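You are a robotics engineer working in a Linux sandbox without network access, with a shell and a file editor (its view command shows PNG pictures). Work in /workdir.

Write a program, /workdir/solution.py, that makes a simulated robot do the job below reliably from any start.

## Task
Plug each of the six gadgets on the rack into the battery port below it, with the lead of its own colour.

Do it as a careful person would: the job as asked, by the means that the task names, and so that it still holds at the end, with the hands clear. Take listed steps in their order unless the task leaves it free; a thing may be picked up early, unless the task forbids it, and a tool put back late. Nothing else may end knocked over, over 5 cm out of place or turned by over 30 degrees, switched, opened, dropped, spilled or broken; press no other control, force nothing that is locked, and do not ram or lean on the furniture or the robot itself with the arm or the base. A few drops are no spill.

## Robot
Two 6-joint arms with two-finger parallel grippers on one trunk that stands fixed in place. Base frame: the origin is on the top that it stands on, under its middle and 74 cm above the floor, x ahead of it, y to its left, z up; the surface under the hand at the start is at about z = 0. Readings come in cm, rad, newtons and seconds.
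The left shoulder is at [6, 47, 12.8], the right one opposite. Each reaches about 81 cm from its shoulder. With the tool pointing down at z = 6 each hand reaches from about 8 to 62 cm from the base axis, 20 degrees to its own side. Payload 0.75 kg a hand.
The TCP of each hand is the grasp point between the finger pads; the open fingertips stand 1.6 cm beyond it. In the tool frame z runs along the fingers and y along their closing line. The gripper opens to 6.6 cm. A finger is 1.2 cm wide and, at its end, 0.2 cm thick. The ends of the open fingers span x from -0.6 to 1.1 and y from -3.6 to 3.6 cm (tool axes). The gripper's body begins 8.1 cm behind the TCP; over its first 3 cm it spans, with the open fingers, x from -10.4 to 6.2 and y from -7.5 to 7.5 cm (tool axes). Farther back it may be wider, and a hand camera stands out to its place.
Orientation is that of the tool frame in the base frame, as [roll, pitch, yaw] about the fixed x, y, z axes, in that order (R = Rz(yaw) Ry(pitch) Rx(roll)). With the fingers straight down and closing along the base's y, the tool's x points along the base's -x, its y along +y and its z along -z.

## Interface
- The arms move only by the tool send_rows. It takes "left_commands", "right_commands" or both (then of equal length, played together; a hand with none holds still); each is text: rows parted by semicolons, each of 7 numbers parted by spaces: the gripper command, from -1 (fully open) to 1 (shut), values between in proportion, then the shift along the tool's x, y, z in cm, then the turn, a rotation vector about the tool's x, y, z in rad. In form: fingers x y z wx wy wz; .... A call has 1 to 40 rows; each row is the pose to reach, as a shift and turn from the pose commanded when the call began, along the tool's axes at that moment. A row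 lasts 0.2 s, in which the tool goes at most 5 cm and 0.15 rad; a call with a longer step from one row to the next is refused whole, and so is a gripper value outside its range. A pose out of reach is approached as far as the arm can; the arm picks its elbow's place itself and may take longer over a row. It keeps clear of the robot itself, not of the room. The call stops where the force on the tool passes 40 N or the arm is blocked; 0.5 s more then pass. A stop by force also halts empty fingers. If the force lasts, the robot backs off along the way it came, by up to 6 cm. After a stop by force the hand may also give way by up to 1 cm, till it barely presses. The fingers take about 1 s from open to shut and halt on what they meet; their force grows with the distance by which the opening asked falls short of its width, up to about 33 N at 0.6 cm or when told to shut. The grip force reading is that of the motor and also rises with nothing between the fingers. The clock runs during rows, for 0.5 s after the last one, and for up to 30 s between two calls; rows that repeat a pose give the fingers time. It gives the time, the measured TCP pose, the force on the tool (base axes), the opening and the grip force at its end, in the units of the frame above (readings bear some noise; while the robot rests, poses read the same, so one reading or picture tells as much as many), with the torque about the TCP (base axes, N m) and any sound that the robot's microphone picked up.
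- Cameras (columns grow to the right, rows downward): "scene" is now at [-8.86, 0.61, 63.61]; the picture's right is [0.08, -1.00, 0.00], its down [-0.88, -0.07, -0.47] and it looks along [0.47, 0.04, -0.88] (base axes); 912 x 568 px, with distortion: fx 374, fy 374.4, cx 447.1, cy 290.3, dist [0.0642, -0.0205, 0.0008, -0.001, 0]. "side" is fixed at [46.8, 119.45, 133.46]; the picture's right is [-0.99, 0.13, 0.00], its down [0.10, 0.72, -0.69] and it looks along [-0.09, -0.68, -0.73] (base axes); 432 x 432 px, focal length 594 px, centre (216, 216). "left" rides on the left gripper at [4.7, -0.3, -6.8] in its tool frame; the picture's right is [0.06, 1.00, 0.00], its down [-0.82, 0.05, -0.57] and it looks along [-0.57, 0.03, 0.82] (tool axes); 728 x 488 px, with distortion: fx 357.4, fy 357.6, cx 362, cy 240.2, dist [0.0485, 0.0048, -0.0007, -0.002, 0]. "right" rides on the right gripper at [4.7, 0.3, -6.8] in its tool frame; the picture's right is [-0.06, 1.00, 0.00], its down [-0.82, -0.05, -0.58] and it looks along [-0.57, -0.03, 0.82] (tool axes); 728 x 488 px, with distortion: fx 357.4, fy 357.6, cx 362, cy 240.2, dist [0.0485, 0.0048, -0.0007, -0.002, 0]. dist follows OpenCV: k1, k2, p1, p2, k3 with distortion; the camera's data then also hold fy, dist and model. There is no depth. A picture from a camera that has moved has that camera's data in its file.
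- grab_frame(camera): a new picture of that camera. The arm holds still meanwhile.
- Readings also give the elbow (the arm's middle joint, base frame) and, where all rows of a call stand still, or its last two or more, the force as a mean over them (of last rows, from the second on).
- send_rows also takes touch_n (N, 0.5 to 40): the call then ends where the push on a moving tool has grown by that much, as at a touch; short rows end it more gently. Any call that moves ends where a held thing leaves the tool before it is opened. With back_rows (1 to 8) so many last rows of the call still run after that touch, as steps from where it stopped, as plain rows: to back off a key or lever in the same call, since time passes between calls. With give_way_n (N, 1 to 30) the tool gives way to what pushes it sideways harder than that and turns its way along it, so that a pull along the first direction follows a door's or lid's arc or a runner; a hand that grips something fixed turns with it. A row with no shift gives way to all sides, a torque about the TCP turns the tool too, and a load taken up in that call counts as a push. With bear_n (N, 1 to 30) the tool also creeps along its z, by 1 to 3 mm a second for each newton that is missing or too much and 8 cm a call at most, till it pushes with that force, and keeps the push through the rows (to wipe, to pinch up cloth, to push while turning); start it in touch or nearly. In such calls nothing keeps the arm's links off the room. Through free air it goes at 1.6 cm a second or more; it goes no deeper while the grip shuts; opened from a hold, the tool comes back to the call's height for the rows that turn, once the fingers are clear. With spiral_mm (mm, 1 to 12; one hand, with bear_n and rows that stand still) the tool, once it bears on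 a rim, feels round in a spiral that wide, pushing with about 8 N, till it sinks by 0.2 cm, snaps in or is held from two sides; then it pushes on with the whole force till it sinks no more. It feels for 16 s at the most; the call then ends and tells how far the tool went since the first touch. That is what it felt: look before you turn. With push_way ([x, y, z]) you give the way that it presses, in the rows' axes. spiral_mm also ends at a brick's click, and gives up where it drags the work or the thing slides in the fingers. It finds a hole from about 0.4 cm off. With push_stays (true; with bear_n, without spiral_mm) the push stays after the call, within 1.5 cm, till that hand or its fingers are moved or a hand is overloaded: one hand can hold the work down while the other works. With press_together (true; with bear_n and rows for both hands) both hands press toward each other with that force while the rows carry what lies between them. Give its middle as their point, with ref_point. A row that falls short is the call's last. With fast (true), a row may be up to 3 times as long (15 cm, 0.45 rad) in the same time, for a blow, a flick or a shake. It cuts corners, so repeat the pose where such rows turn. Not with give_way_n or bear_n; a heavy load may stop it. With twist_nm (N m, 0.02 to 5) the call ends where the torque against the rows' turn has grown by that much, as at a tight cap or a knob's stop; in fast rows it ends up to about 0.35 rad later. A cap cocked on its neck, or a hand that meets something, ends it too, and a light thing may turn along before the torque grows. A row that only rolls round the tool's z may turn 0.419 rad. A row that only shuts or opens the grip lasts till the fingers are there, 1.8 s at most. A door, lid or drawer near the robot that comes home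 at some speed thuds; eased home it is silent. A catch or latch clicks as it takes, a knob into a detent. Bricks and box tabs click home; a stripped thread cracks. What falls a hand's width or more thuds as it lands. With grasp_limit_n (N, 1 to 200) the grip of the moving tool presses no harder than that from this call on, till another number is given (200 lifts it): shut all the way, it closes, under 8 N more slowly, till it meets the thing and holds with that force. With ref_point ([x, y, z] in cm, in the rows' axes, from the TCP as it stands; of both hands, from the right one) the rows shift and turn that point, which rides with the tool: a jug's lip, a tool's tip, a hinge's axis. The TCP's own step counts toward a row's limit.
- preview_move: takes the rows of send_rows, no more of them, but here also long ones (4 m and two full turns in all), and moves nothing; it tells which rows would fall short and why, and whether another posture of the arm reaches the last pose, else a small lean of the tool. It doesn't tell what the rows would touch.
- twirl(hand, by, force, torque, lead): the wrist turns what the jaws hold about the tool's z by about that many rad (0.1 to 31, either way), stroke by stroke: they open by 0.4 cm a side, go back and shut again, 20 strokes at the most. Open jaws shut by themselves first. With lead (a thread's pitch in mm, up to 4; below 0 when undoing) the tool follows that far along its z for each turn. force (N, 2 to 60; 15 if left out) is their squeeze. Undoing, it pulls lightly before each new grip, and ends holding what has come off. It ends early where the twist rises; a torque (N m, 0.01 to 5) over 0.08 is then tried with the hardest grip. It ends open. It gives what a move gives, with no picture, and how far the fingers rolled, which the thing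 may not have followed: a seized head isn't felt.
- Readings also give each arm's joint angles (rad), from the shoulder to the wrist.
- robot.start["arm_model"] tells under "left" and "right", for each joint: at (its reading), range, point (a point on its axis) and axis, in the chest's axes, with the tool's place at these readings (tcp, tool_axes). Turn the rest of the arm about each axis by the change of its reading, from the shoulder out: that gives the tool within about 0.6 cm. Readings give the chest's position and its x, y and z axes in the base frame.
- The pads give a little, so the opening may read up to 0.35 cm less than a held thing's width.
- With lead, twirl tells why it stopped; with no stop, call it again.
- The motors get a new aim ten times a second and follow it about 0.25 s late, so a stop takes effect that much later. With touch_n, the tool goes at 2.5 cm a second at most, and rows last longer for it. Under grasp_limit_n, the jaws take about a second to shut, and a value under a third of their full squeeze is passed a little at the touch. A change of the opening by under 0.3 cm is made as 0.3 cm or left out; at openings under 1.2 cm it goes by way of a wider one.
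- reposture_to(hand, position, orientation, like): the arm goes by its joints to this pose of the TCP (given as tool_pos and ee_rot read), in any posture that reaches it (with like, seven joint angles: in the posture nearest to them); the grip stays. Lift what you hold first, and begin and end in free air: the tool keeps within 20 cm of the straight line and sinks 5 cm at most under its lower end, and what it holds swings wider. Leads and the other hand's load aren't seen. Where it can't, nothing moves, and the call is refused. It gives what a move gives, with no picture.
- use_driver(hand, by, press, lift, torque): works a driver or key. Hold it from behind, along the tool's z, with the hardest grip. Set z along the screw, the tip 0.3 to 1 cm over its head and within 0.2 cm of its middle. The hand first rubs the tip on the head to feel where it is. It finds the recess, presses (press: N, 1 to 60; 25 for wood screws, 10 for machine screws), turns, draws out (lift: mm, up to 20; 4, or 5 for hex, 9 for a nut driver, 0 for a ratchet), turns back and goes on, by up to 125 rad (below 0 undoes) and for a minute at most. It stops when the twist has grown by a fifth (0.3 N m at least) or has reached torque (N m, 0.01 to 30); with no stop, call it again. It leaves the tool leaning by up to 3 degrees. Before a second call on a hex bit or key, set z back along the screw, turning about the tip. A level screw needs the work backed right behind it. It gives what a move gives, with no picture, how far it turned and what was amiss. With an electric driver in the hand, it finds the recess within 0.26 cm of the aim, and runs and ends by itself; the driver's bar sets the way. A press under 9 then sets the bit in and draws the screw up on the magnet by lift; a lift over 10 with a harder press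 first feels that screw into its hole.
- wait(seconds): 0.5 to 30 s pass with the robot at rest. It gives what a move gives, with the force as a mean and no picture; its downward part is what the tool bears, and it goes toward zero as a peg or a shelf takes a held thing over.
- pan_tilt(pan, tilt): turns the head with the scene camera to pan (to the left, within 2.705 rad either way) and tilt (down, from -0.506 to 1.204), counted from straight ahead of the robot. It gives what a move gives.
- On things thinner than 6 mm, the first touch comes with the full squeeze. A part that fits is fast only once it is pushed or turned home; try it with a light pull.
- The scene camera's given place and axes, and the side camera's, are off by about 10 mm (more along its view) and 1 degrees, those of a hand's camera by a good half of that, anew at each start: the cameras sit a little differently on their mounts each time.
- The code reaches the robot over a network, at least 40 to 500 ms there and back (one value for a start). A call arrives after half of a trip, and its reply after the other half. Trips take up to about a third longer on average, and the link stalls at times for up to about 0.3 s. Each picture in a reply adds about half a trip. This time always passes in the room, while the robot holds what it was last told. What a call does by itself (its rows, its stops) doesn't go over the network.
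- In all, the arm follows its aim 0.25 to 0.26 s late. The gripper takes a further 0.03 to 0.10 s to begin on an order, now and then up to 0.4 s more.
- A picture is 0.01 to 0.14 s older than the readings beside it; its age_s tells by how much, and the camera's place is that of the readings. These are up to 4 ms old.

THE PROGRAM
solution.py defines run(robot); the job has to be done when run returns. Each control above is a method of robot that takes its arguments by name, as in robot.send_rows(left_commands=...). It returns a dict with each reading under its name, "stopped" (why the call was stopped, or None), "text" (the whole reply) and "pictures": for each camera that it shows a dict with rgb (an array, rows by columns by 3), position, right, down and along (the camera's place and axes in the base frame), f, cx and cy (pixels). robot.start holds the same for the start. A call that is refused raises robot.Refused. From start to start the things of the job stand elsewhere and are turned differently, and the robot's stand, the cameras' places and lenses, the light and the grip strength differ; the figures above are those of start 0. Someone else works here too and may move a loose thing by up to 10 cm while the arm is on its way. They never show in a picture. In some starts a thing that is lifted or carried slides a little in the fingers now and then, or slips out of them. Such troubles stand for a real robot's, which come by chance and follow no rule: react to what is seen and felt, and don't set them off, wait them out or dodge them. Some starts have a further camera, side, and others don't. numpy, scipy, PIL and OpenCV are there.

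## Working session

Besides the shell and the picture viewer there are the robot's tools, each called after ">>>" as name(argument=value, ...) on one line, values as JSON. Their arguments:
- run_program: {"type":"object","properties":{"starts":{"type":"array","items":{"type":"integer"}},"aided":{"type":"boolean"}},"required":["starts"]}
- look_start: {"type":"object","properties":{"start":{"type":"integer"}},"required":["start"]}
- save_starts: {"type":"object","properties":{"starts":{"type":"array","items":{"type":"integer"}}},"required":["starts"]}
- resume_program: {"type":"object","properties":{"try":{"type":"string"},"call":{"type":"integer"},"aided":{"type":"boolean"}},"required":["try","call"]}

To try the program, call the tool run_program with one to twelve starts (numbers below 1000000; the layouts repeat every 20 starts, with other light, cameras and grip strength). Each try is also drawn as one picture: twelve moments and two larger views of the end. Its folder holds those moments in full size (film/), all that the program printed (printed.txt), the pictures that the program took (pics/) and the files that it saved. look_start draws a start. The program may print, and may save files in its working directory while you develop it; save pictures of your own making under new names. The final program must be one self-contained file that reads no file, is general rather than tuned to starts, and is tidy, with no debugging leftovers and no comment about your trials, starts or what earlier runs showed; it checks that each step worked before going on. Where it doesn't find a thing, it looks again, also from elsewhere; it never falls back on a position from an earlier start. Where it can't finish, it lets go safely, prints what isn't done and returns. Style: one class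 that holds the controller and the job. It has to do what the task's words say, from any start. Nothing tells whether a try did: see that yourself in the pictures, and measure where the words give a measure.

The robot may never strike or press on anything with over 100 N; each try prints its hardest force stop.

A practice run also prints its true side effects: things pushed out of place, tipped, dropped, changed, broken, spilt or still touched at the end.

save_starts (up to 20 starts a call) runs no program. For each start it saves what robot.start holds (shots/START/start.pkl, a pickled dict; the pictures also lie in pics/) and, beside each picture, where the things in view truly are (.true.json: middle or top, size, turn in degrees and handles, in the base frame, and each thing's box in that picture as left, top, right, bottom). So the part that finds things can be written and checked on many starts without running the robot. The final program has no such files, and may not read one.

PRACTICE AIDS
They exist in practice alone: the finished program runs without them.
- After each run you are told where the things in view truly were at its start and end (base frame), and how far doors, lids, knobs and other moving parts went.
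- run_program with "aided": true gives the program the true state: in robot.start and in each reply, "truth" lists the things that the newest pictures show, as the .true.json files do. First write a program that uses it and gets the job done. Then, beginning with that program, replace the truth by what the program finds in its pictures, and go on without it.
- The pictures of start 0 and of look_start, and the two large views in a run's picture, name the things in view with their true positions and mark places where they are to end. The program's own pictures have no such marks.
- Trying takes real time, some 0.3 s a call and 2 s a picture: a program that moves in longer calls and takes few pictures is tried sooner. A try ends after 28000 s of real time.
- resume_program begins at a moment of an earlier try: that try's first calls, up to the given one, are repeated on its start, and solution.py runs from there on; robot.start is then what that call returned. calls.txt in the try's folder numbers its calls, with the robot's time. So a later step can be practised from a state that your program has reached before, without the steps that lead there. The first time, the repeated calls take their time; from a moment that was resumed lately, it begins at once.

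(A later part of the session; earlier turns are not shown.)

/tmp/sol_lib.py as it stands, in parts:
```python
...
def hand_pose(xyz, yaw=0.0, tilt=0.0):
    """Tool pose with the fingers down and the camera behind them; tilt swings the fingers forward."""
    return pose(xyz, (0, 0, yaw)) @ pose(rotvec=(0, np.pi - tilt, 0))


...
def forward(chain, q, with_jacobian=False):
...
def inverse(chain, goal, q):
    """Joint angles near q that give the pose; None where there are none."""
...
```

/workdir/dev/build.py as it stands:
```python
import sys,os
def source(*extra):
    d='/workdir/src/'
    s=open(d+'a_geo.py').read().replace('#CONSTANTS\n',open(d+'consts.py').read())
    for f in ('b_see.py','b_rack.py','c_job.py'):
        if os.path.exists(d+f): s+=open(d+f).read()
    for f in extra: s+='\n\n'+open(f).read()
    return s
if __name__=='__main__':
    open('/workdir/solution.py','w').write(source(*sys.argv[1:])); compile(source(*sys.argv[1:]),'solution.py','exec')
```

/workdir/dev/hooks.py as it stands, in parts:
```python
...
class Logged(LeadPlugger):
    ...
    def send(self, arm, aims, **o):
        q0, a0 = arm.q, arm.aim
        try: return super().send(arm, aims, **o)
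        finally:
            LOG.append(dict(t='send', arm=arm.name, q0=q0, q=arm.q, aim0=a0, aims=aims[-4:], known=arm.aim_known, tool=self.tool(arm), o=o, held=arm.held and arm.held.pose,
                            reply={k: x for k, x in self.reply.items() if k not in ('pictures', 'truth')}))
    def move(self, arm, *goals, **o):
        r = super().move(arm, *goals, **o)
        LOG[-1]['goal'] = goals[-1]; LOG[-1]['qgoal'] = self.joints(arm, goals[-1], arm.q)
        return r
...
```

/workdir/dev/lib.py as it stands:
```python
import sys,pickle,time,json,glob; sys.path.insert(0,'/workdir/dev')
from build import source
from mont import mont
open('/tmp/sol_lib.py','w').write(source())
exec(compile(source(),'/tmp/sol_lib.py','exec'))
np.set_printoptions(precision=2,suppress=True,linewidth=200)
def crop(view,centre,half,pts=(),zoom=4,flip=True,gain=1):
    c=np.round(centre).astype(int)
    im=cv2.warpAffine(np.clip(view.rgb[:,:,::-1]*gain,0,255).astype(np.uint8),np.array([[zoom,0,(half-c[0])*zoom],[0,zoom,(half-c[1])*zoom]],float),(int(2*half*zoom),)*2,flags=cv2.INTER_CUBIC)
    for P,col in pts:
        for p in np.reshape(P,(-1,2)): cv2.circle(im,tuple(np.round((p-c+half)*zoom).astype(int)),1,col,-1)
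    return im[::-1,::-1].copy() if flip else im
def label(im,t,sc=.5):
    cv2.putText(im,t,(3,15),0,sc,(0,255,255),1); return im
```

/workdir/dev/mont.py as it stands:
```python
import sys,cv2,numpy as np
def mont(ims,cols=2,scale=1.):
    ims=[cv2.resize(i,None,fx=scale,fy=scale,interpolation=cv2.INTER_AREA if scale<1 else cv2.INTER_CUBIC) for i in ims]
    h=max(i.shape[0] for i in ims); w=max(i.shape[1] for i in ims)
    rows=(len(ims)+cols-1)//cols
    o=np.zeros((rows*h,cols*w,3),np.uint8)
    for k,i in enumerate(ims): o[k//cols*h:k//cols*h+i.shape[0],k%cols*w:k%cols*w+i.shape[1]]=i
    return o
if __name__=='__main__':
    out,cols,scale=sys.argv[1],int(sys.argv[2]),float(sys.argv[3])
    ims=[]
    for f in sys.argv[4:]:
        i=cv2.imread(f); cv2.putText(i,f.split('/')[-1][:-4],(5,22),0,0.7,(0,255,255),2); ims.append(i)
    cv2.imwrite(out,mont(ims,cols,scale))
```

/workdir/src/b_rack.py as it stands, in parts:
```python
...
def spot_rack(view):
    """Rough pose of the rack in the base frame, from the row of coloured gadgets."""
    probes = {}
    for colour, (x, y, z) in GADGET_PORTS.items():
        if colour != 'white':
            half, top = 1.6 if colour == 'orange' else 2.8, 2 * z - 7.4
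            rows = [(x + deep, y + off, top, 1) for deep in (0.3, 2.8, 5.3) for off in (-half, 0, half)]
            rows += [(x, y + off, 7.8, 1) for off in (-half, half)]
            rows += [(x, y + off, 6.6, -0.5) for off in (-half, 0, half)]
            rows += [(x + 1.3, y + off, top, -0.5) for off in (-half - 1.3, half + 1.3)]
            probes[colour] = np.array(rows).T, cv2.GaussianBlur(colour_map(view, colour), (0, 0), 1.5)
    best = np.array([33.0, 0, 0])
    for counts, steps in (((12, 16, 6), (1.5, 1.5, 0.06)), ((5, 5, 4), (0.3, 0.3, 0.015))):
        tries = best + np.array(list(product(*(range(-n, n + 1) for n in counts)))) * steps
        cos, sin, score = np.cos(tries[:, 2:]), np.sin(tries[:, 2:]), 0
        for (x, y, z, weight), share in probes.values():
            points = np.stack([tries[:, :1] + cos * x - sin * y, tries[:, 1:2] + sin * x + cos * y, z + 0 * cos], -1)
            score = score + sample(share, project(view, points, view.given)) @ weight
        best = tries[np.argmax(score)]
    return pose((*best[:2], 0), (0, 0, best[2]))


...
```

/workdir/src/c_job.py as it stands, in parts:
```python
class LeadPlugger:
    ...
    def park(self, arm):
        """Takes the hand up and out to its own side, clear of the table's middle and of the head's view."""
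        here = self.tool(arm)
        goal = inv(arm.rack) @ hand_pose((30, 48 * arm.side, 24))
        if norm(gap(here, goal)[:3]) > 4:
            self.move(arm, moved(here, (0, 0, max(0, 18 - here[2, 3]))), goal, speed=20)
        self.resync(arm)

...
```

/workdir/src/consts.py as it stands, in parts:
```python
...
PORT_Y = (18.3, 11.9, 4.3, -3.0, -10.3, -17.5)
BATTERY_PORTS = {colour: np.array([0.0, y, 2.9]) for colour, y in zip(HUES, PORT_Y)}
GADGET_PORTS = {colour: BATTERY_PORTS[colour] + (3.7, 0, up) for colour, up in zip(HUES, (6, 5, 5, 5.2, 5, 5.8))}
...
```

```bash
cd /workdir; for s in 0 3; do sed -e 's/"left joints allow[^]]*\]//' -e "s/'right_mean force[^]]*\]//" runs/005_start$s/printed.txt | grep -v '^  \|^Trace' | cut -c1-330 | head -36; done; ls runs/005_start0/pics | head -50 | tr '\n' ' '
```

```text
rack [34.37  0.25  0.    0.    0.   -0.04]
survey left [9, 8, 8, 6, 8, 4, 10, 4] rms 0.79 [ 1.88  0.33 -0.21] [ 0.19  0.47 -3.54 -0.96  0.36] [ 0.75 -0.25 -1.07] t 28.3
[(array([ 9.8 , 41.2 ,  1.2 ,  0.  ,  0.  ,  0.17]), np.float32(1.2356389)), (array([ 2.2 , 38.  ,  1.2 ,  0.  ,  0.  ,  0.17]), np.float32(1.1968652))]
held [ 0.17  0.02  1.39 -0.01 -2.9   0.  ] 1.58 ([45.5, 40.0, 3.4], -91.0, 88, 1.3)
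([20.9, -0.5, 0.6], -87.0, 90, 1.2)
0.9590919687699587 held [ 0.17  0.01  1.37 -0.   -2.9  -0.  ]
d1.2 tip [-0.9   0.07  0.15] [ 0.7 -0.3 -0.9] F [-2.8  4.6 -1.3] lag [ 0.42 -0.28  1.02] {} 
d0.7 tip [-1.06  0.04 -1.01] [0.1 1.1 0.9] F [-3.7  4.7  0.6] lag [ 0.33 -0.29  0.55] {} 
d0.3 tip [-0.12  0.33 -0.55] [ 1.4 -0.1 -0.8] F [-0.9  1.8 -2.6] lag [ 0.45 -0.41  1.59] {} 
([33.0, 4.4, 2.6], -93.0, 92, 1.3)
p0 tip [ 0.01  0.28 -0.33] [ 1.1 -0.1 -0.6] F [-3.9  3.9 -2.5] lag [ 0.6  -0.35  1.39] {} 
p1 tip [ 0.07  0.13 -0.14] [ 1.1 -0.1 -1. ] F [-5.5  7.  -4.5] lag [ 0.85 -0.23  1.21] {} 
p2 tip [ 0.12  0.11 -0.15] [ 1.2 -0.  -0.8] F [-6.8  8.4 -2.7] lag [ 1.1  -0.19  1.21] {} 
p3 tip [ 0.21  0.03 -0.15] [ 1.2  0.1 -1. ] F [-8.   9.6 -2.2] lag [ 1.31 -0.12  1.2 ] {} 
p4 tip [ 0.27 -0.02 -0.16] [ 1.3  0.2 -1. ] F [-9.2 10.5 -1.5] lag [ 1.55 -0.07  1.21] {} 
p5 tip [ 0.27 -0.02 -0.16] [ 1.5  0.5 -0.9] F [-12.6  13.3   0.7] lag [ 1.85 -0.05  1.19] {} 
p6 tip [ 0.27 -0.03 -0.16] [ 1.7  0.8 -0.8] F [-15.4  17.8   2.8] lag [ 2.15 -0.03  1.18] {} 
p7 tip [ 0.27 -0.03 -0.17] [ 1.8  0.9 -0.6] F [-16.5  19.2   4.1] lag [ 2.45 -0.03  1.18] {} 
p8 tip [ 0.26 -0.03 -0.19] [ 2.   1.1 -0.6] F [-19.5  21.4   4.6] lag [ 2.75 -0.02  1.19] {} 
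p9 tip [ 0.27 -0.04 -0.22] [ 2.2  1.4 -0.4] F [-22.2  23.2   6.8] lag [3.04 0.01 1.2 ] {} 
p10 tip [ 0.3  -0.07 -0.28] [ 2.3  1.6 -0.4] F [-24.1  25.5   6.6] lag [3.31 0.04 1.25] {} 
p11 tip [ 0.31 -0.07 -0.31] [ 2.5  1.9 -0.3] F [-25.9  27.7   8.1] lag [3.6  0.05 1.26] {} 
0.9585242213904567 held [ 0.22  0.02  1.3  -0.03 -2.93 -0.  ] ([33.4, 3.9, 2.9], -91.0, 93, 1.4)
b0 tip [ 0.27 -0.04 -0.2 ] [2.5 0.  0.3] F [-15.3  12.6  11.9] lag [2.9  0.06 1.26] {} 
b1 tip [ 0.28 -0.04 -0.2 ] [ 1.9 -0.4  0.2] F [-10.5   5.7   8.4] lag [2.19 0.05 1.28] {} 
b2 tip [ 0.28 -0.02 -0.2 ] [ 1.5 -1.  -0.1] F [-4.7 -0.1  6.7] lag [ 1.49 -0.01  1.32] {} 
b3 tip [ 0.28 -0.01 -0.2 ] [ 1.2 -1.6 -0.3] F [ 1.4 -6.9  1.6] lag [ 0.79 -0.03  1.35] {} 
b4 tip [ 0.27 -0.01 -0.2 ] [ 1.  -2.2 -0.4] F [  6.  -11.    0.4] lag [ 0.11 -0.05  1.38] {} 
b5 tip [-0.43  0.28 -0.46] [ 1.4 -2.   0.1] F [ 5.2 -8.  -2.8] lag [ 0.1  -0.32  1.64] {} 
b6 tip [-1.11  0.24 -0.43] [ 1.4 -1.9  0.1] F [ 4.3 -8.2 -2.2] lag [ 0.08 -0.3   1.6 ] {} 
b7 tip [-1.83  0.26 -0.44] [ 1.4 -1.8  0.2] F [ 4.8 -8.9 -2.4] lag [ 0.1  -0.32  1.61] {} 
b8 tip [-2.57  0.31 -0.42] [ 1.4 -1.8  0.2] F [ 4.7 -7.8 -1.4] lag [ 0.14 -0.39  1.59] {} 
0.9541825687898011 held [ 0.21  0.01  1.3  -0.03 -2.94 -0.  ] ([30.6, 4.3, 2.6], -92.0, 95, 1.6)
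pre tip [-0.06  0.38 -0.57] [ 1.5  0.2 -0.6] F [ 0.1  0.3 -2.4] lag [ 0.56 -0.34  1.56] {} 
spiral 17.9 tip [ 0.69 -0.03 -0.23] [ 0.2  2.  -5.3] F [-15.9  -0.1 -15.1] lag [0. 0. 0.] {'left_mean force': [-12.68, 2.54, 0.34], , , 'the left tool went since the first touch': [0.47, 0.17, 0.15]} 
0.9237106056565837 held [ 0.25  0.    1.26 -0.02 -2.97  0.  ] ([33.8, 4.2, 2.9], -98.0, 93, 1.4)
rack [30.89  2.    0.    0.    0.    0.01]
survey left [9, 9, 7, 4, 9, 10, 4] rms 1.19 [-0.64  0.66 -0.28] [ 0.54  0.23 -2.63 -0.55 -0.96] [-0.16  0.33  1.48] t 29.8
[(array([10.8 , 42.4 ,  1.2 ,  0.  ,  0.  ,  0.17]), np.float32(1.2515202)), (array([ 3.2 , 39.4 ,  1.2 ,  0.  ,  0.  ,  0.17]), np.float32(1.212988))]
held [ 0.34 -0.01  1.35  0.01 -2.9   0.  ] 1.58 ([39.2, 44.6, 3.7], -89.0, 89, 1.3)
([16.1, 1.8, 0.6], -96.0, 90, 1.2)
0.9869872762544224 held [ 0.36 -0.01  1.34  0.01 -2.94  0.  ]
d1.2 tip [-1.46  0.29 -0.46] [ 0.6  0.8 -0.1] F [-1.7  2.1 -2.9] lag [ 0.3  -0.56  1.23] {} 
d0.7 tip [-0.43  0.07  0.03] [ 0.6 -0.5 -0.9] F [-1.8  6.1  1.3] lag [ 0.39 -0.39  0.63] {} 
d0.3 tip [-0.59 -0.1  -0.73] [0.3 1.  0.9] F [-3.5  6.3  0.3] lag [ 0.35 -0.42  0.56] {} 
([26.9, 6.4, 2.3], -88.0, 93, 1.4)
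p0 tip [-0.35 -0.06 -0.77] [0.3 0.2 1. ] F [-3.3  7.1  0.4] lag [ 0.41 -0.45  0.63] {} 
p1 tip [-0.06 -0.08 -0.78] [0.2 0.2 1. ] F [-3.2  6.2  0.1] lag [ 0.41 -0.44  0.64] {} 
p2 tip [-0.02 -0.26 -0.87] [0.2 0.4 0.6] F [-4.   8.  -1.3] lag [ 0.67 -0.26  0.72] {} 
p3 tip [-0.04 -0.4  -0.88] [0.2 0.6 0.5] F [-5.5  7.7 -0.6] lag [ 0.98 -0.11  0.72] {} 
p4 tip [-0.01 -0.45 -0.88] [0.2 0.7 0.1] F [-6.4  7.8 -0.4] lag [ 1.25 -0.06  0.71] {} 
p5 tip [-0.02 -0.6  -0.92] [ 0.2  0.8 -0.2] F [-8.   8.  -0.1] lag [1.55 0.08 0.75] {} 
p6 tip [-0.02 -0.71 -1.  ] [ 0.4  0.9 -0.5] F [-9.6  7.8  1.1] lag [1.85 0.19 0.82] {} 
p7 tip [-0.02 -0.83 -1.05] [ 0.4  1.  -0.5] F [-11.4   8.3   0.8] lag [2.14 0.32 0.86] {} 
p8 tip [-0.02 -0.92 -1.11] [ 0.5  1.3 -0.6] F [-11.7   9.2   0.3] lag [2.43 0.43 0.91] {} 
p9 tip [ 0.01 -1.   -1.16] [ 0.5  1.4 -0.5] F [-12.5   9.2   1.2] lag [2.7  0.52 0.95] {} 
p10 tip [-0.02 -1.09 -1.2 ] [ 0.5  1.5 -0.9] F [-12.6   8.7   1.6] lag [3.03 0.6  0.99] {} 
p11 tip [-0.01 -1.2  -1.28] [ 0.6  1.7 -1. ] F [-14.6   9.6   0.3] lag [3.31 0.72 1.05] {} 
0.9162540122790658 held [ 0.36 -0.01  1.37  0.01 -2.96  0.  ] ([27.4, 5.3, 1.8], -90.0, 91, 1.3)
b0 tip [ 0.01 -1.21 -1.29] [ 0.5  1.4 -0.8] F [-9.9 -0.2  0.3] lag [2.6  0.72 1.05] {} 
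b1 tip [ 0.   -1.18 -1.42] [ 0.4  1.1 -0.4] F [-3.8 -6.9  1.1] lag [1.91 0.68 1.2 ] {} 
b2 tip [-0.01 -0.83 -1.69] [0.7 1.  0. ] F [-0.9 -8.8 -1.1] lag [1.23 0.34 1.48] {} 
b3 tip [-0.   -0.31 -1.82] [0.9 0.6 0.7] F [ 2.  -9.1 -3.2] lag [ 0.54 -0.17  1.63] {} 
b4 tip [-0.11 -0.1  -1.77] [0.8 0.4 1.4] F [ 4.2 -8.8 -2.4] lag [-0.04 -0.38  1.59] {} 
b5 tip [-0.87 -0.01 -1.73] [0.8 0.4 1.4] F [ 3.5 -7.9 -2.9] lag [ 0.02 -0.48  1.56] {} 
b6 tip [-1.57  0.08 -1.72] [0.8 0.3 1.3] F [ 3.8 -8.9 -2.1] lag [ 0.03 -0.58  1.56] {} 
b7 tip [-2.25 -0.06 -1.63] [0.7 0.3 1.4] F [ 3.4 -7.3 -2. ] lag [ 0.01 -0.45  1.47] {} 
b8 tip [-3.04 -0.1  -1.62] [0.7 0.2 1.4] F [ 3.  -7.4 -1.7] lag [ 0.1  -0.43  1.47] {} 
0.9630849471756444 held [ 0.35 -0.01  1.38  0.   -2.96  0.  ] ([24.4, 6.3, 1.4], -88.0, 92, 1.5)
pre tip [ 0.    0.31 -0.32] [ 0.8 -0.3  0.1] F [-0.2 -2.3 -3.7] lag [ 0.5  -0.6   1.86] {} 
spiral 17.5 tip [ 0.99 -0.04 -0.04] [-1.6  1.4 -2.7] F [0.7 1.4 1.9] lag [0. 0. 0.] {'left_mean force': [-12.37, 2.84, 0.07], , , 'the left tool went since the first touch': [0.84, 0.04, 0.16], 'heard': 'snap', 'stopped in row 3 (left hand)': 'it sank and bears again, or is held from two sides; the commanded pose is now the meas
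0.8029183183036327 held [ 0.45 -0.02  1.39  0.01 -2.92  0.  ] ([28.3, 6.6, 3.0], -92.0, 90, 1.2)
000_left.json 000_left.png 000_right.json 000_right.png 000_scene.json 000_scene.png 000_side.json 000_side.png 007_scene.json 007_scene.png 009_left.json 009_left.png 012_left.json 012_left.png 014_left.json 014_left.png 016_left.json 016_left.png 019_left.json 019_left.png 021_left.json 021_left.png 023_left.json 023_left.png 026_left.json 026_left.png 030_left.json 030_left.png 032_left.json 032_left.png 038_left.json 038_left.png 045_scene.json 045_scene.png 046_left.json 046_left.png 050_left.json 050_left.png 066_left.json 066_left.png 078_left.json 078_left.png 086_left.json 086_left.png 
```

View /workdir/runs/005_start0/film.png

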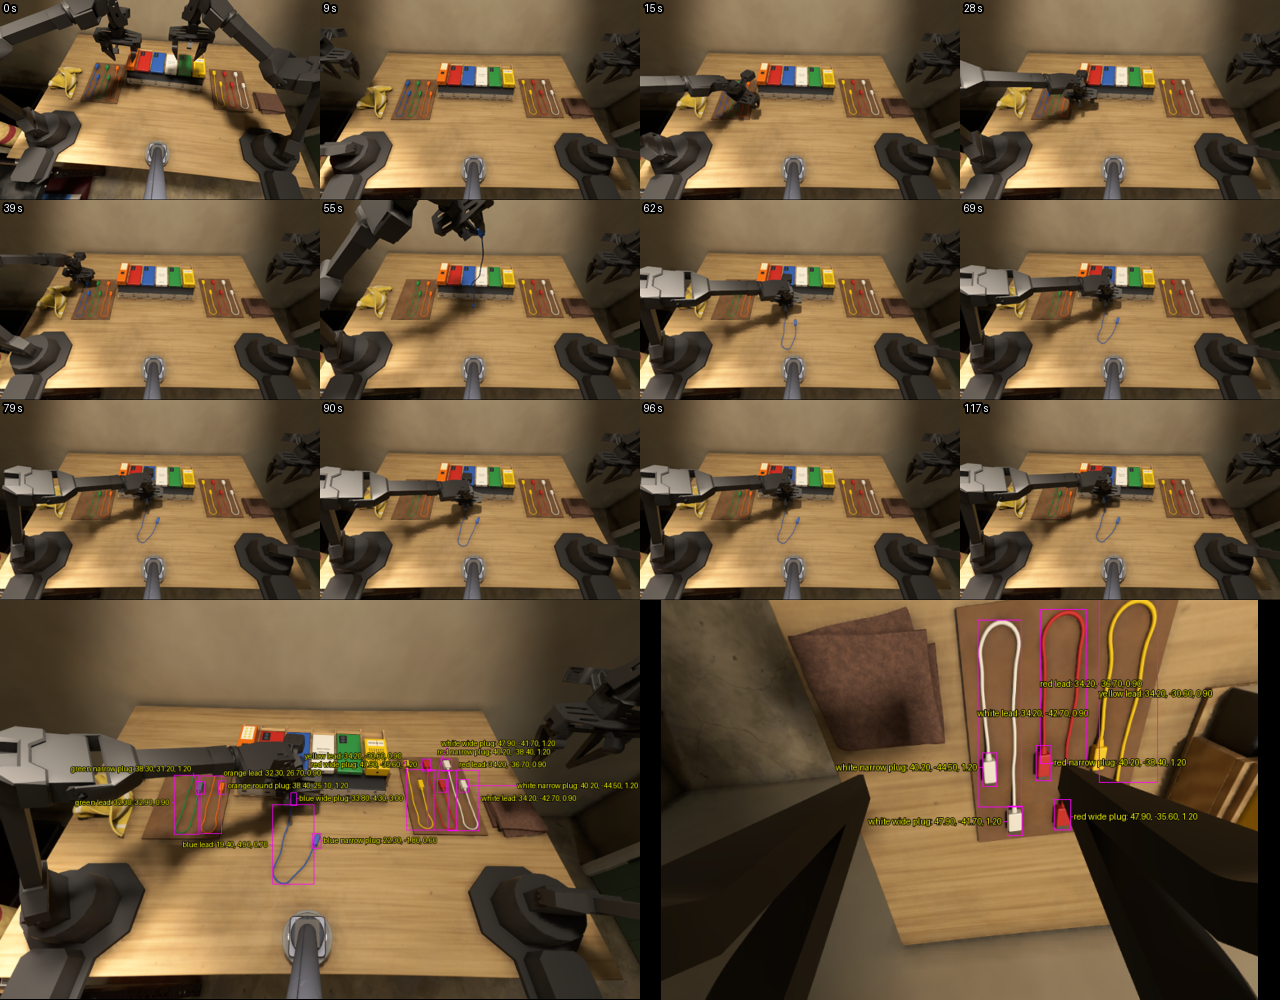

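```bash
cd /workdir; python3 -c "import matplotlib; print(matplotlib.__version__)"; cat > dev/plot.py <<'E'
import numpy as np,cv2
def scatter(series,title='',size=(420,320)):
    im=np.full((size[1],size[0],3),255,np.uint8)
    X=np.concatenate([np.ravel(s[0]) for s in series]); Y=np.concatenate([np.ravel(s[1]) for s in series])
    x0,x1,y0,y1=X.min(),X.max()+1e-9,Y.min(),Y.max()+1e-9
    f=lambda x,y:(int(40+(x-x0)/(x1-x0)*(size[0]-50)),int(size[1]-25-(y-y0)/(y1-y0)*(size[1]-45)))
    def ticks(a,b):
        s=10**np.floor(np.log10((b-a)/3)); s*=next(m for m in(1,2,5,10) if (b-a)/s/m<9); return np.arange(np.ceil(a/s),np.floor(b/s)+1)*s
    for t in ticks(x0,x1): cv2.line(im,f(t,y0),f(t,y1),(220,)*3 if abs(t)>1e-9 else (120,)*3); cv2.putText(im,f'{t:.3g}',(f(t,y0)[0]-10,size[1]-8),0,.38,(0,0,0))
    for t in ticks(y0,y1): cv2.line(im,f(x0,t),f(x1,t),(220,)*3 if abs(t)>1e-9 else (120,)*3); cv2.putText(im,f'{t:.3g}',(2,f(x0,t)[1]+4),0,.38,(0,0,0))
    C=[(0,0,220),(220,0,0),(0,160,0),(0,160,220),(200,0,200),(0,0,0)]
    for k,s in enumerate(series):
        P=[f(x,y) for x,y in zip(s[0],s[1])]
        for p in P: cv2.circle(im,p,2,C[k%6],-1)
        if len(s)>2 and P: cv2.polylines(im,[np.array(P)],False,C[k%6])
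    cv2.putText(im,title,(45,13),0,.45,(0,0,0)); return im
E
cat > dev/id1.py <<'E'
from lib import *
from plot import scatter
ims=[]
for s in (0,3):
    L=pickle.load(open(f'runs/005_start{s}/log.pkl','rb')); ch=[l for l in L if l['t']=='cal'][0]['chain']
    R=[]
    for l in L:
        if l['t']!='send' or l['arm']!='left' or not l['known']: continue
        T,J=forward(ch,l['q'],True); r=l['reply']
        tau=-J.T@np.r_[np.array(r['left_contact_force'])/100,r['left_wrist_torque']]
        qa=inverse(ch,l['aims'][-1],l['q']); qb=inverse(ch,l['aims'][-3] if len(l['aims'])>2 else l['aim0'],l['q'])
        R.append([(qa-l['q'])*1000,tau,J[2],np.where((np.abs(l['q']-l['q0'])>.003)&(np.sign(qa-qb)==np.sign(l['q']-l['q0'])),np.sign(qa-qb),0)])
    R=np.array(R)
    for j in range(6):
        lag,tau,g,d=R[:,:,j].T
        A=np.c_[lag,g,np.ones(len(g))]; c=np.linalg.lstsq(A,tau,rcond=None)[0]
        print(s,j+1,'k',round(c[0]*1000,1),'sag mrad/cm',round(-c[1]/c[0],3),'const',round(-c[2]/c[0],1),'res Nm',(A@c-tau).std().round(3),'mrad',((A@c-tau).std()/c[0]).round(1),'g',g.mean().round(1),g.std().round(1))
        n=np.arange(len(lag)); ims.append(scatter([(n[d==k],np.clip(lag[d==k],-50,50)) for k in(1,-1,0)],f'start {s} J{j+1} lag'))
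cv2.imwrite('/tmp/m0.png',mont(ims,3,1))
E
python3 dev/id1.py
```

```text
0 1 k 59.1 sag mrad/cm -0.0 const -0.5 res Nm 0.338 mrad 5.7 g 0.0 0.0
0 2 k 23.4 sag mrad/cm -2.07 const -109.4 res Nm 1.519 mrad 64.9 g -46.9 5.5
0 3 k 243.9 sag mrad/cm -0.174 const -11.6 res Nm 1.042 mrad 4.3 g -29.2 2.1
0 4 k 61.5 sag mrad/cm 0.32 const 2.5 res Nm 0.3 mrad 4.9 g -2.4 1.7
0 5 k 128.0 sag mrad/cm 0.853 const 3.4 res Nm 1.646 mrad 12.9 g -2.0 2.4
0 6 k 6.6 sag mrad/cm 2385.074 const 0.2 res Nm 0.056 mrad 8.5 g 0.0 0.0
3 1 k 65.7 sag mrad/cm -0.0 const -0.5 res Nm 0.405 mrad 6.2 g 0.0 0.0
3 2 k 42.3 sag mrad/cm -0.714 const -36.3 res Nm 1.171 mrad 27.7 g -42.4 6.1
3 3 k 259.9 sag mrad/cm 0.554 const 9.7 res Nm 1.425 mrad 5.5 g -27.9 2.0
3 4 k 65.8 sag mrad/cm 1.586 const 4.3 res Nm 0.3 mrad 4.6 g -2.3 1.6
3 5 k 109.2 sag mrad/cm 1.173 const 2.4 res Nm 1.192 mrad 10.9 g -1.6 2.2
3 6 k 6.1 sag mrad/cm 1259.641 const 0.4 res Nm 0.065 mrad 10.8 g -0.0 0.0Traceback (most recent call last):
  File "<string>", line 1, in <module>
    import matplotlib; print(matplotlib.__version__)
    ^^^^^^^^^^^^^^^^^
ModuleNotFoundError: No module named 'matplotlib'
```

View /tmp/m0.png

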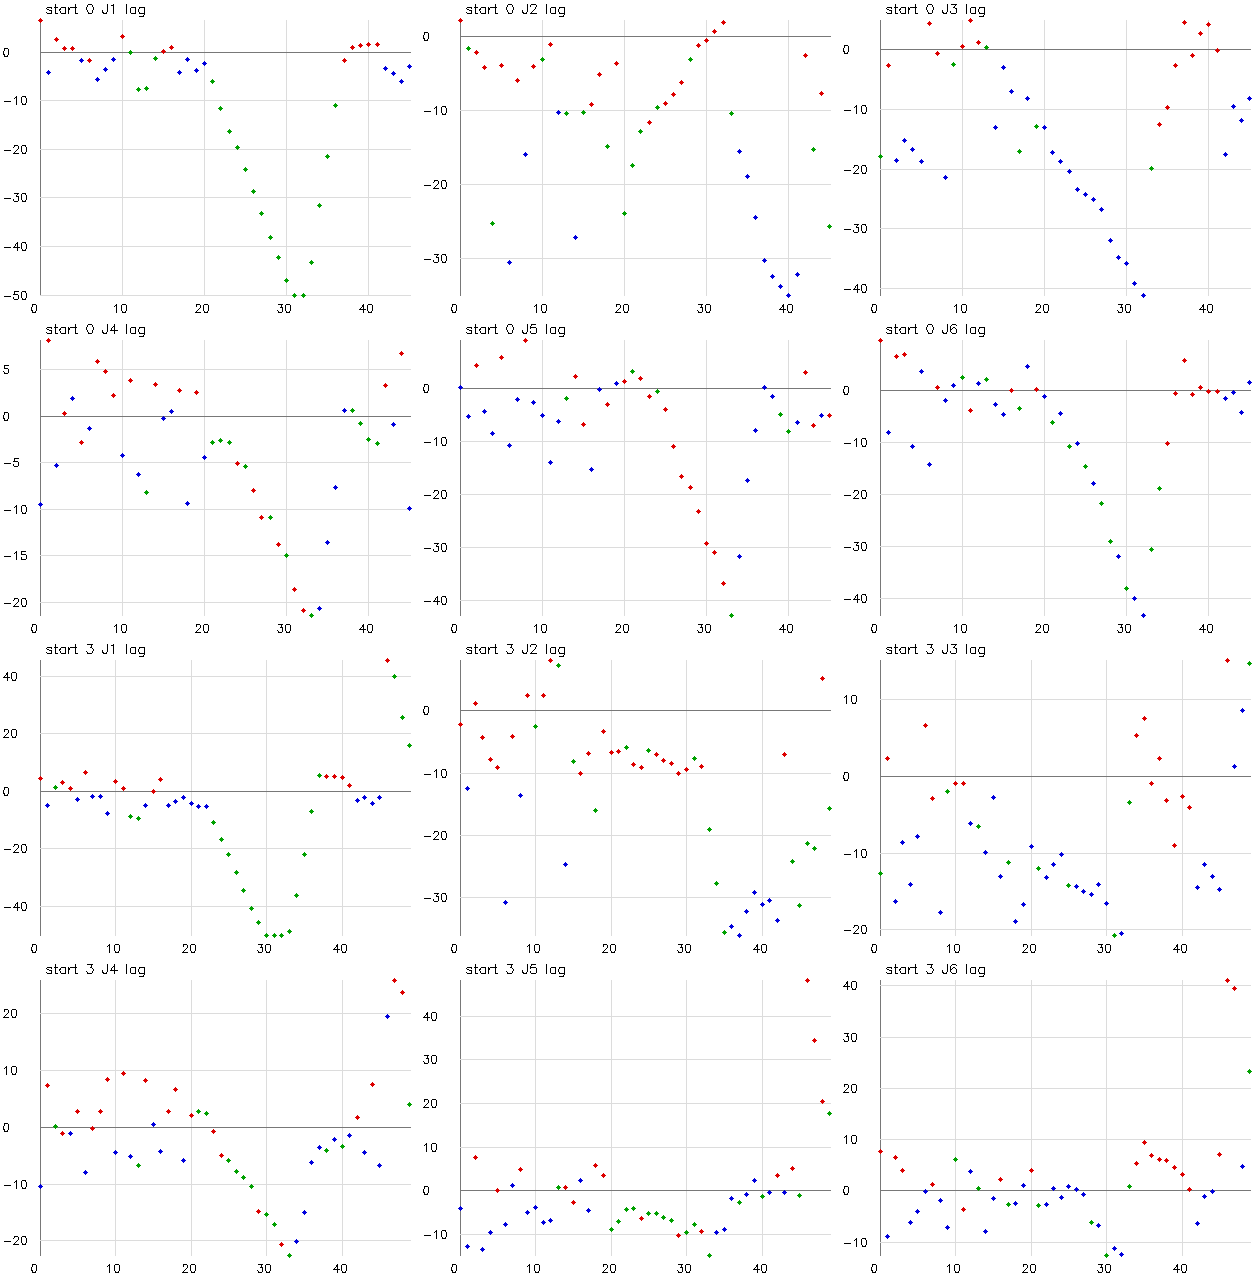

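```bash
cd /workdir; sed -i 's/np.array(\[0.0, y, 2.9\])/np.array([0.0, y, 3.0])/' src/consts.py; sed -i 's/2 \* z - 7.4/2 * z - 7.5/; s/y + off, 7.8, 1/y + off, 7.9, 1/; s/y + off, 6.6, -0.5/y + off, 6.7, -0.5/' src/b_rack.py
cat > dev/t2.py <<'E'
def run(robot):
    j = Logged(robot); out = []
    for a in j.arms: j.park(a)
    a = j.arms[0]
    j.move(a, hand_pose((15, 25, 20)), hand_pose((19, 0, 8), 0, .2))
    q0 = a.q.copy(); bias = np.array([0, -19, -8, 0, -3, 0]) / 1000; D = np.array([3.5, 14, 8, 6, 5, 6]) / 1000
    def go(tag, *qs):
        j.send(a, [forward(a.chain, q0 + bias + q) for q in qs]); out.append((tag, qs[-1], a.q - q0, a.force, j.reply['time_s']))
    for k in list(range(0, 26)) + list(range(26, -26, -1)): go('step', np.ones(6) * k / 1000)
    rng = np.random.default_rng(0)
    for rep, amp, n in ((1, 3, 14), (2, 2, 9)):
        for k in range(12):
            t = rng.normal(0, .004, 6)
            go(f'dith{rep}', *[t + D * s * (-1) ** (i + k) for i, s in enumerate(np.linspace(amp, .6, n)) for _ in range(rep)], t)
    go('wait', t); go('wait', t)
    pickle.dump((out, q0, a.chain), open('steps.pkl', 'wb'))
E
python3 dev/build.py dev/hooks.py dev/t2.py
```

```text
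(no output)
```

>>> run_program(starts=[0,3], aided=true)

```text
start 0: the program ran to its end; ended at 189 s after 109 calls; force stops 0; side effects: none; picture: runs/006_start0/film.png
truly, at the start (base frame, cm): orange lead middle [32.2, 26.7, 0.9]; orange wide plug middle [45.9, 27.8, 1.2], turned -90.0 degrees; orange round plug middle [38.4, 25.0, 1.2], turned -90.0 degrees; red lead middle [34.2, -36.7, 0.9]; red wide plug middle [47.9, -35.6, 1.2], turned -90.0 degrees; red narrow plug middle [40.2, -38.4, 1.2], turned -90.0 degrees; blue lead middle [32.2, 38.9, 0.9]; blue wide plug middle [46.0, 40.0, 1.2], turned -90.0 degrees; blue narrow plug middle [38.2, 37.2, 1.2], turned -90.0 degrees; white lead middle [34.2, -42.7, 0.9]; white wide plug middle [47.9, -41.7, 1.2], turned -90.0 degrees; white narrow plug middle [40.2, -44.5, 1.2], turned -90.0 degrees; green lead middle [32.2, 32.9, 0.9]; green wide plug middle [46.0, 33.9, 1.2], turned -90.0 degrees; green narrow plug middle [38.2, 31.1, 1.2], turned -90.0 degrees; yellow lead middle [34.2, -30.6, 0.9]
truly, at the end (base frame, cm): orange lead middle [32.2, 26.7, 0.9]; orange wide plug middle [45.9, 27.8, 1.2], turned -90.0 degrees; orange round plug middle [38.4, 25.0, 1.2], turned -90.0 degrees; red lead middle [34.2, -36.7, 0.9]; red wide plug middle [47.9, -35.6, 1.2], turned -90.0 degrees; red narrow plug middle [40.2, -38.4, 1.2], turned -90.0 degrees; blue lead middle [32.2, 38.9, 0.9]; blue wide plug middle [46.0, 40.0, 1.2], turned -90.0 degrees; blue narrow plug middle [38.2, 37.2, 1.2], turned -90.0 degrees; white lead middle [34.2, -42.7, 0.9]; white wide plug middle [47.9, -41.7, 1.2], turned -90.0 degrees; white narrow plug middle [40.2, -44.5, 1.2], turned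 -90.0 degrees; green lead middle [32.2, 32.9, 0.9]; green wide plug middle [46.0, 33.9, 1.2], turned -90.0 degrees; green narrow plug middle [38.2, 31.1, 1.2], turned -90.0 degrees; yellow lead middle [34.2, -30.6, 0.9]

start 3: the program ran to its end; ended at 194 s after 109 calls; force stops 0; side effects: none; picture: runs/006_start3/film.png
truly, at the start (base frame, cm): orange lead middle [26.5, 30.6, 0.9]; orange wide plug middle [40.2, 32.4, 1.2], turned -87.0 degrees; orange round plug middle [32.8, 29.2, 1.2], turned -87.0 degrees; red lead middle [28.0, -32.1, 0.9]; red wide plug middle [41.8, -32.0, 1.2], turned -94.0 degrees; red narrow plug middle [33.9, -34.3, 1.2], turned -94.0 degrees; blue lead middle [25.9, 42.9, 0.9]; blue wide plug middle [39.6, 44.6, 1.2], turned -87.0 degrees; blue narrow plug middle [32.0, 41.4, 1.2], turned -87.0 degrees; white lead middle [27.6, -38.1, 0.9]; white wide plug middle [41.4, -38.1, 1.2], turned -94.0 degrees; white narrow plug middle [33.5, -40.3, 1.2], turned -94.0 degrees; green lead middle [26.2, 36.8, 0.9]; green wide plug middle [39.9, 38.5, 1.2], turned -87.0 degrees; green narrow plug middle [32.3, 35.3, 1.2], turned -87.0 degrees; yellow lead middle [28.5, -26.0, 0.9]
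truly, at the end (base frame, cm): orange lead middle [26.5, 30.6, 0.9]; orange wide plug middle [40.2, 32.4, 1.2], turned -87.0 degrees; orange round plug middle [32.8, 29.2, 1.2], turned -87.0 degrees; red lead middle [28.0, -32.1, 0.9]; red wide plug middle [41.8, -32.0, 1.2], turned -94.0 degrees; red narrow plug middle [33.9, -34.3, 1.2], turned -94.0 degrees; blue lead middle [25.9, 42.9, 0.9]; blue wide plug middle [39.6, 44.6, 1.2], turned -87.0 degrees; blue narrow plug middle [32.0, 41.4, 1.2], turned -87.0 degrees; white lead middle [27.6, -38.1, 0.9]; white wide plug middle [41.4, -38.1, 1.2], turned -94.0 degrees; white narrow plug middle [33.5, -40.3, 1.2], turned -94.0 degrees; green lead middle [26.2, 36.8, 0.9]; green wide plug middle [39.9, 38.5, 1.2], turned -87.0 degrees; green narrow plug middle [32.3, 35.3, 1.2], turned -87.0 degrees; yellow lead middle [28.5, -26.0, 0.9]
```

```bash
cd /workdir; cat > dev/id2.py <<'E'
from lib import *
from plot import scatter
ims=[];O=[pickle.load(open(f'runs/006_start{s}/steps.pkl','rb')) for s in (0,3)]
for j in range(6): ims.append(scatter([([o[1][j]*1000 for o in out if o[0]=='step'],[o[2][j]*1000 for o in out if o[0]=='step'],1) for out,_,_ in O],f'J{j+1}',(520,400)))
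cv2.imwrite('/tmp/m0.png',mont(ims,3,1))
for out,q0,ch in O:
    J=forward(ch,q0,True)[1]
    for t in('dith1','dith2'):
        E=np.array([o[2]-o[1] for o in out if o[0]==t]); print(t,'mean',E.mean(0)*1000,'std',E.std(0)*1000,'cm',(E@J.T)[:,:3].std(0))
    print([o[2]*1000 for o in out[-3:]], np.diff([o[4] for o in out[:10]]))
E
python3 dev/id2.py
```

```text
dith1 mean [ 1.46  3.08 -5.79  1.43 -1.16 -1.  ] std [0.81 2.13 1.79 1.05 1.8  1.04] cm [0.05 0.06 0.11]
dith2 mean [ 1.09  4.71 -5.24  1.67 -1.66 -2.12] std [1.09 1.73 3.27 1.2  2.52 2.12] cm [0.03 0.07 0.08]
[array([-6.76,  9.76, -9.95,  3.59,  5.46, -2.07]), array([-6.76,  9.76, -9.95,  3.59,  5.46, -2.07]), array([-6.76,  9.76, -9.95,  3.59,  5.46, -2.07])] [0.9 0.8 0.9 0.8 0.9 0.8 0.9 0.9 0.8]
dith1 mean [ 1.47  2.12 -4.44  3.46 -0.34 -1.88] std [1.73 2.39 5.39 0.98 2.83 2.24] cm [0.09 0.12 0.15]
dith2 mean [  1.19   7.47 -10.24   1.85   2.38  -2.64] std [1.19 2.71 4.78 1.77 3.19 2.65] cm [0.05 0.11 0.19]
[array([-9.27,  9.29,  0.7 ,  5.42, -0.81, -3.97]), array([-9.23,  9.62,  0.15,  5.44, -0.57, -3.98]), array([-9.23,  9.62,  0.15,  5.44, -0.57, -3.98])] [0.9 1.  0.9 0.9 0.9 0.9 0.9 0.9 0.9]
```

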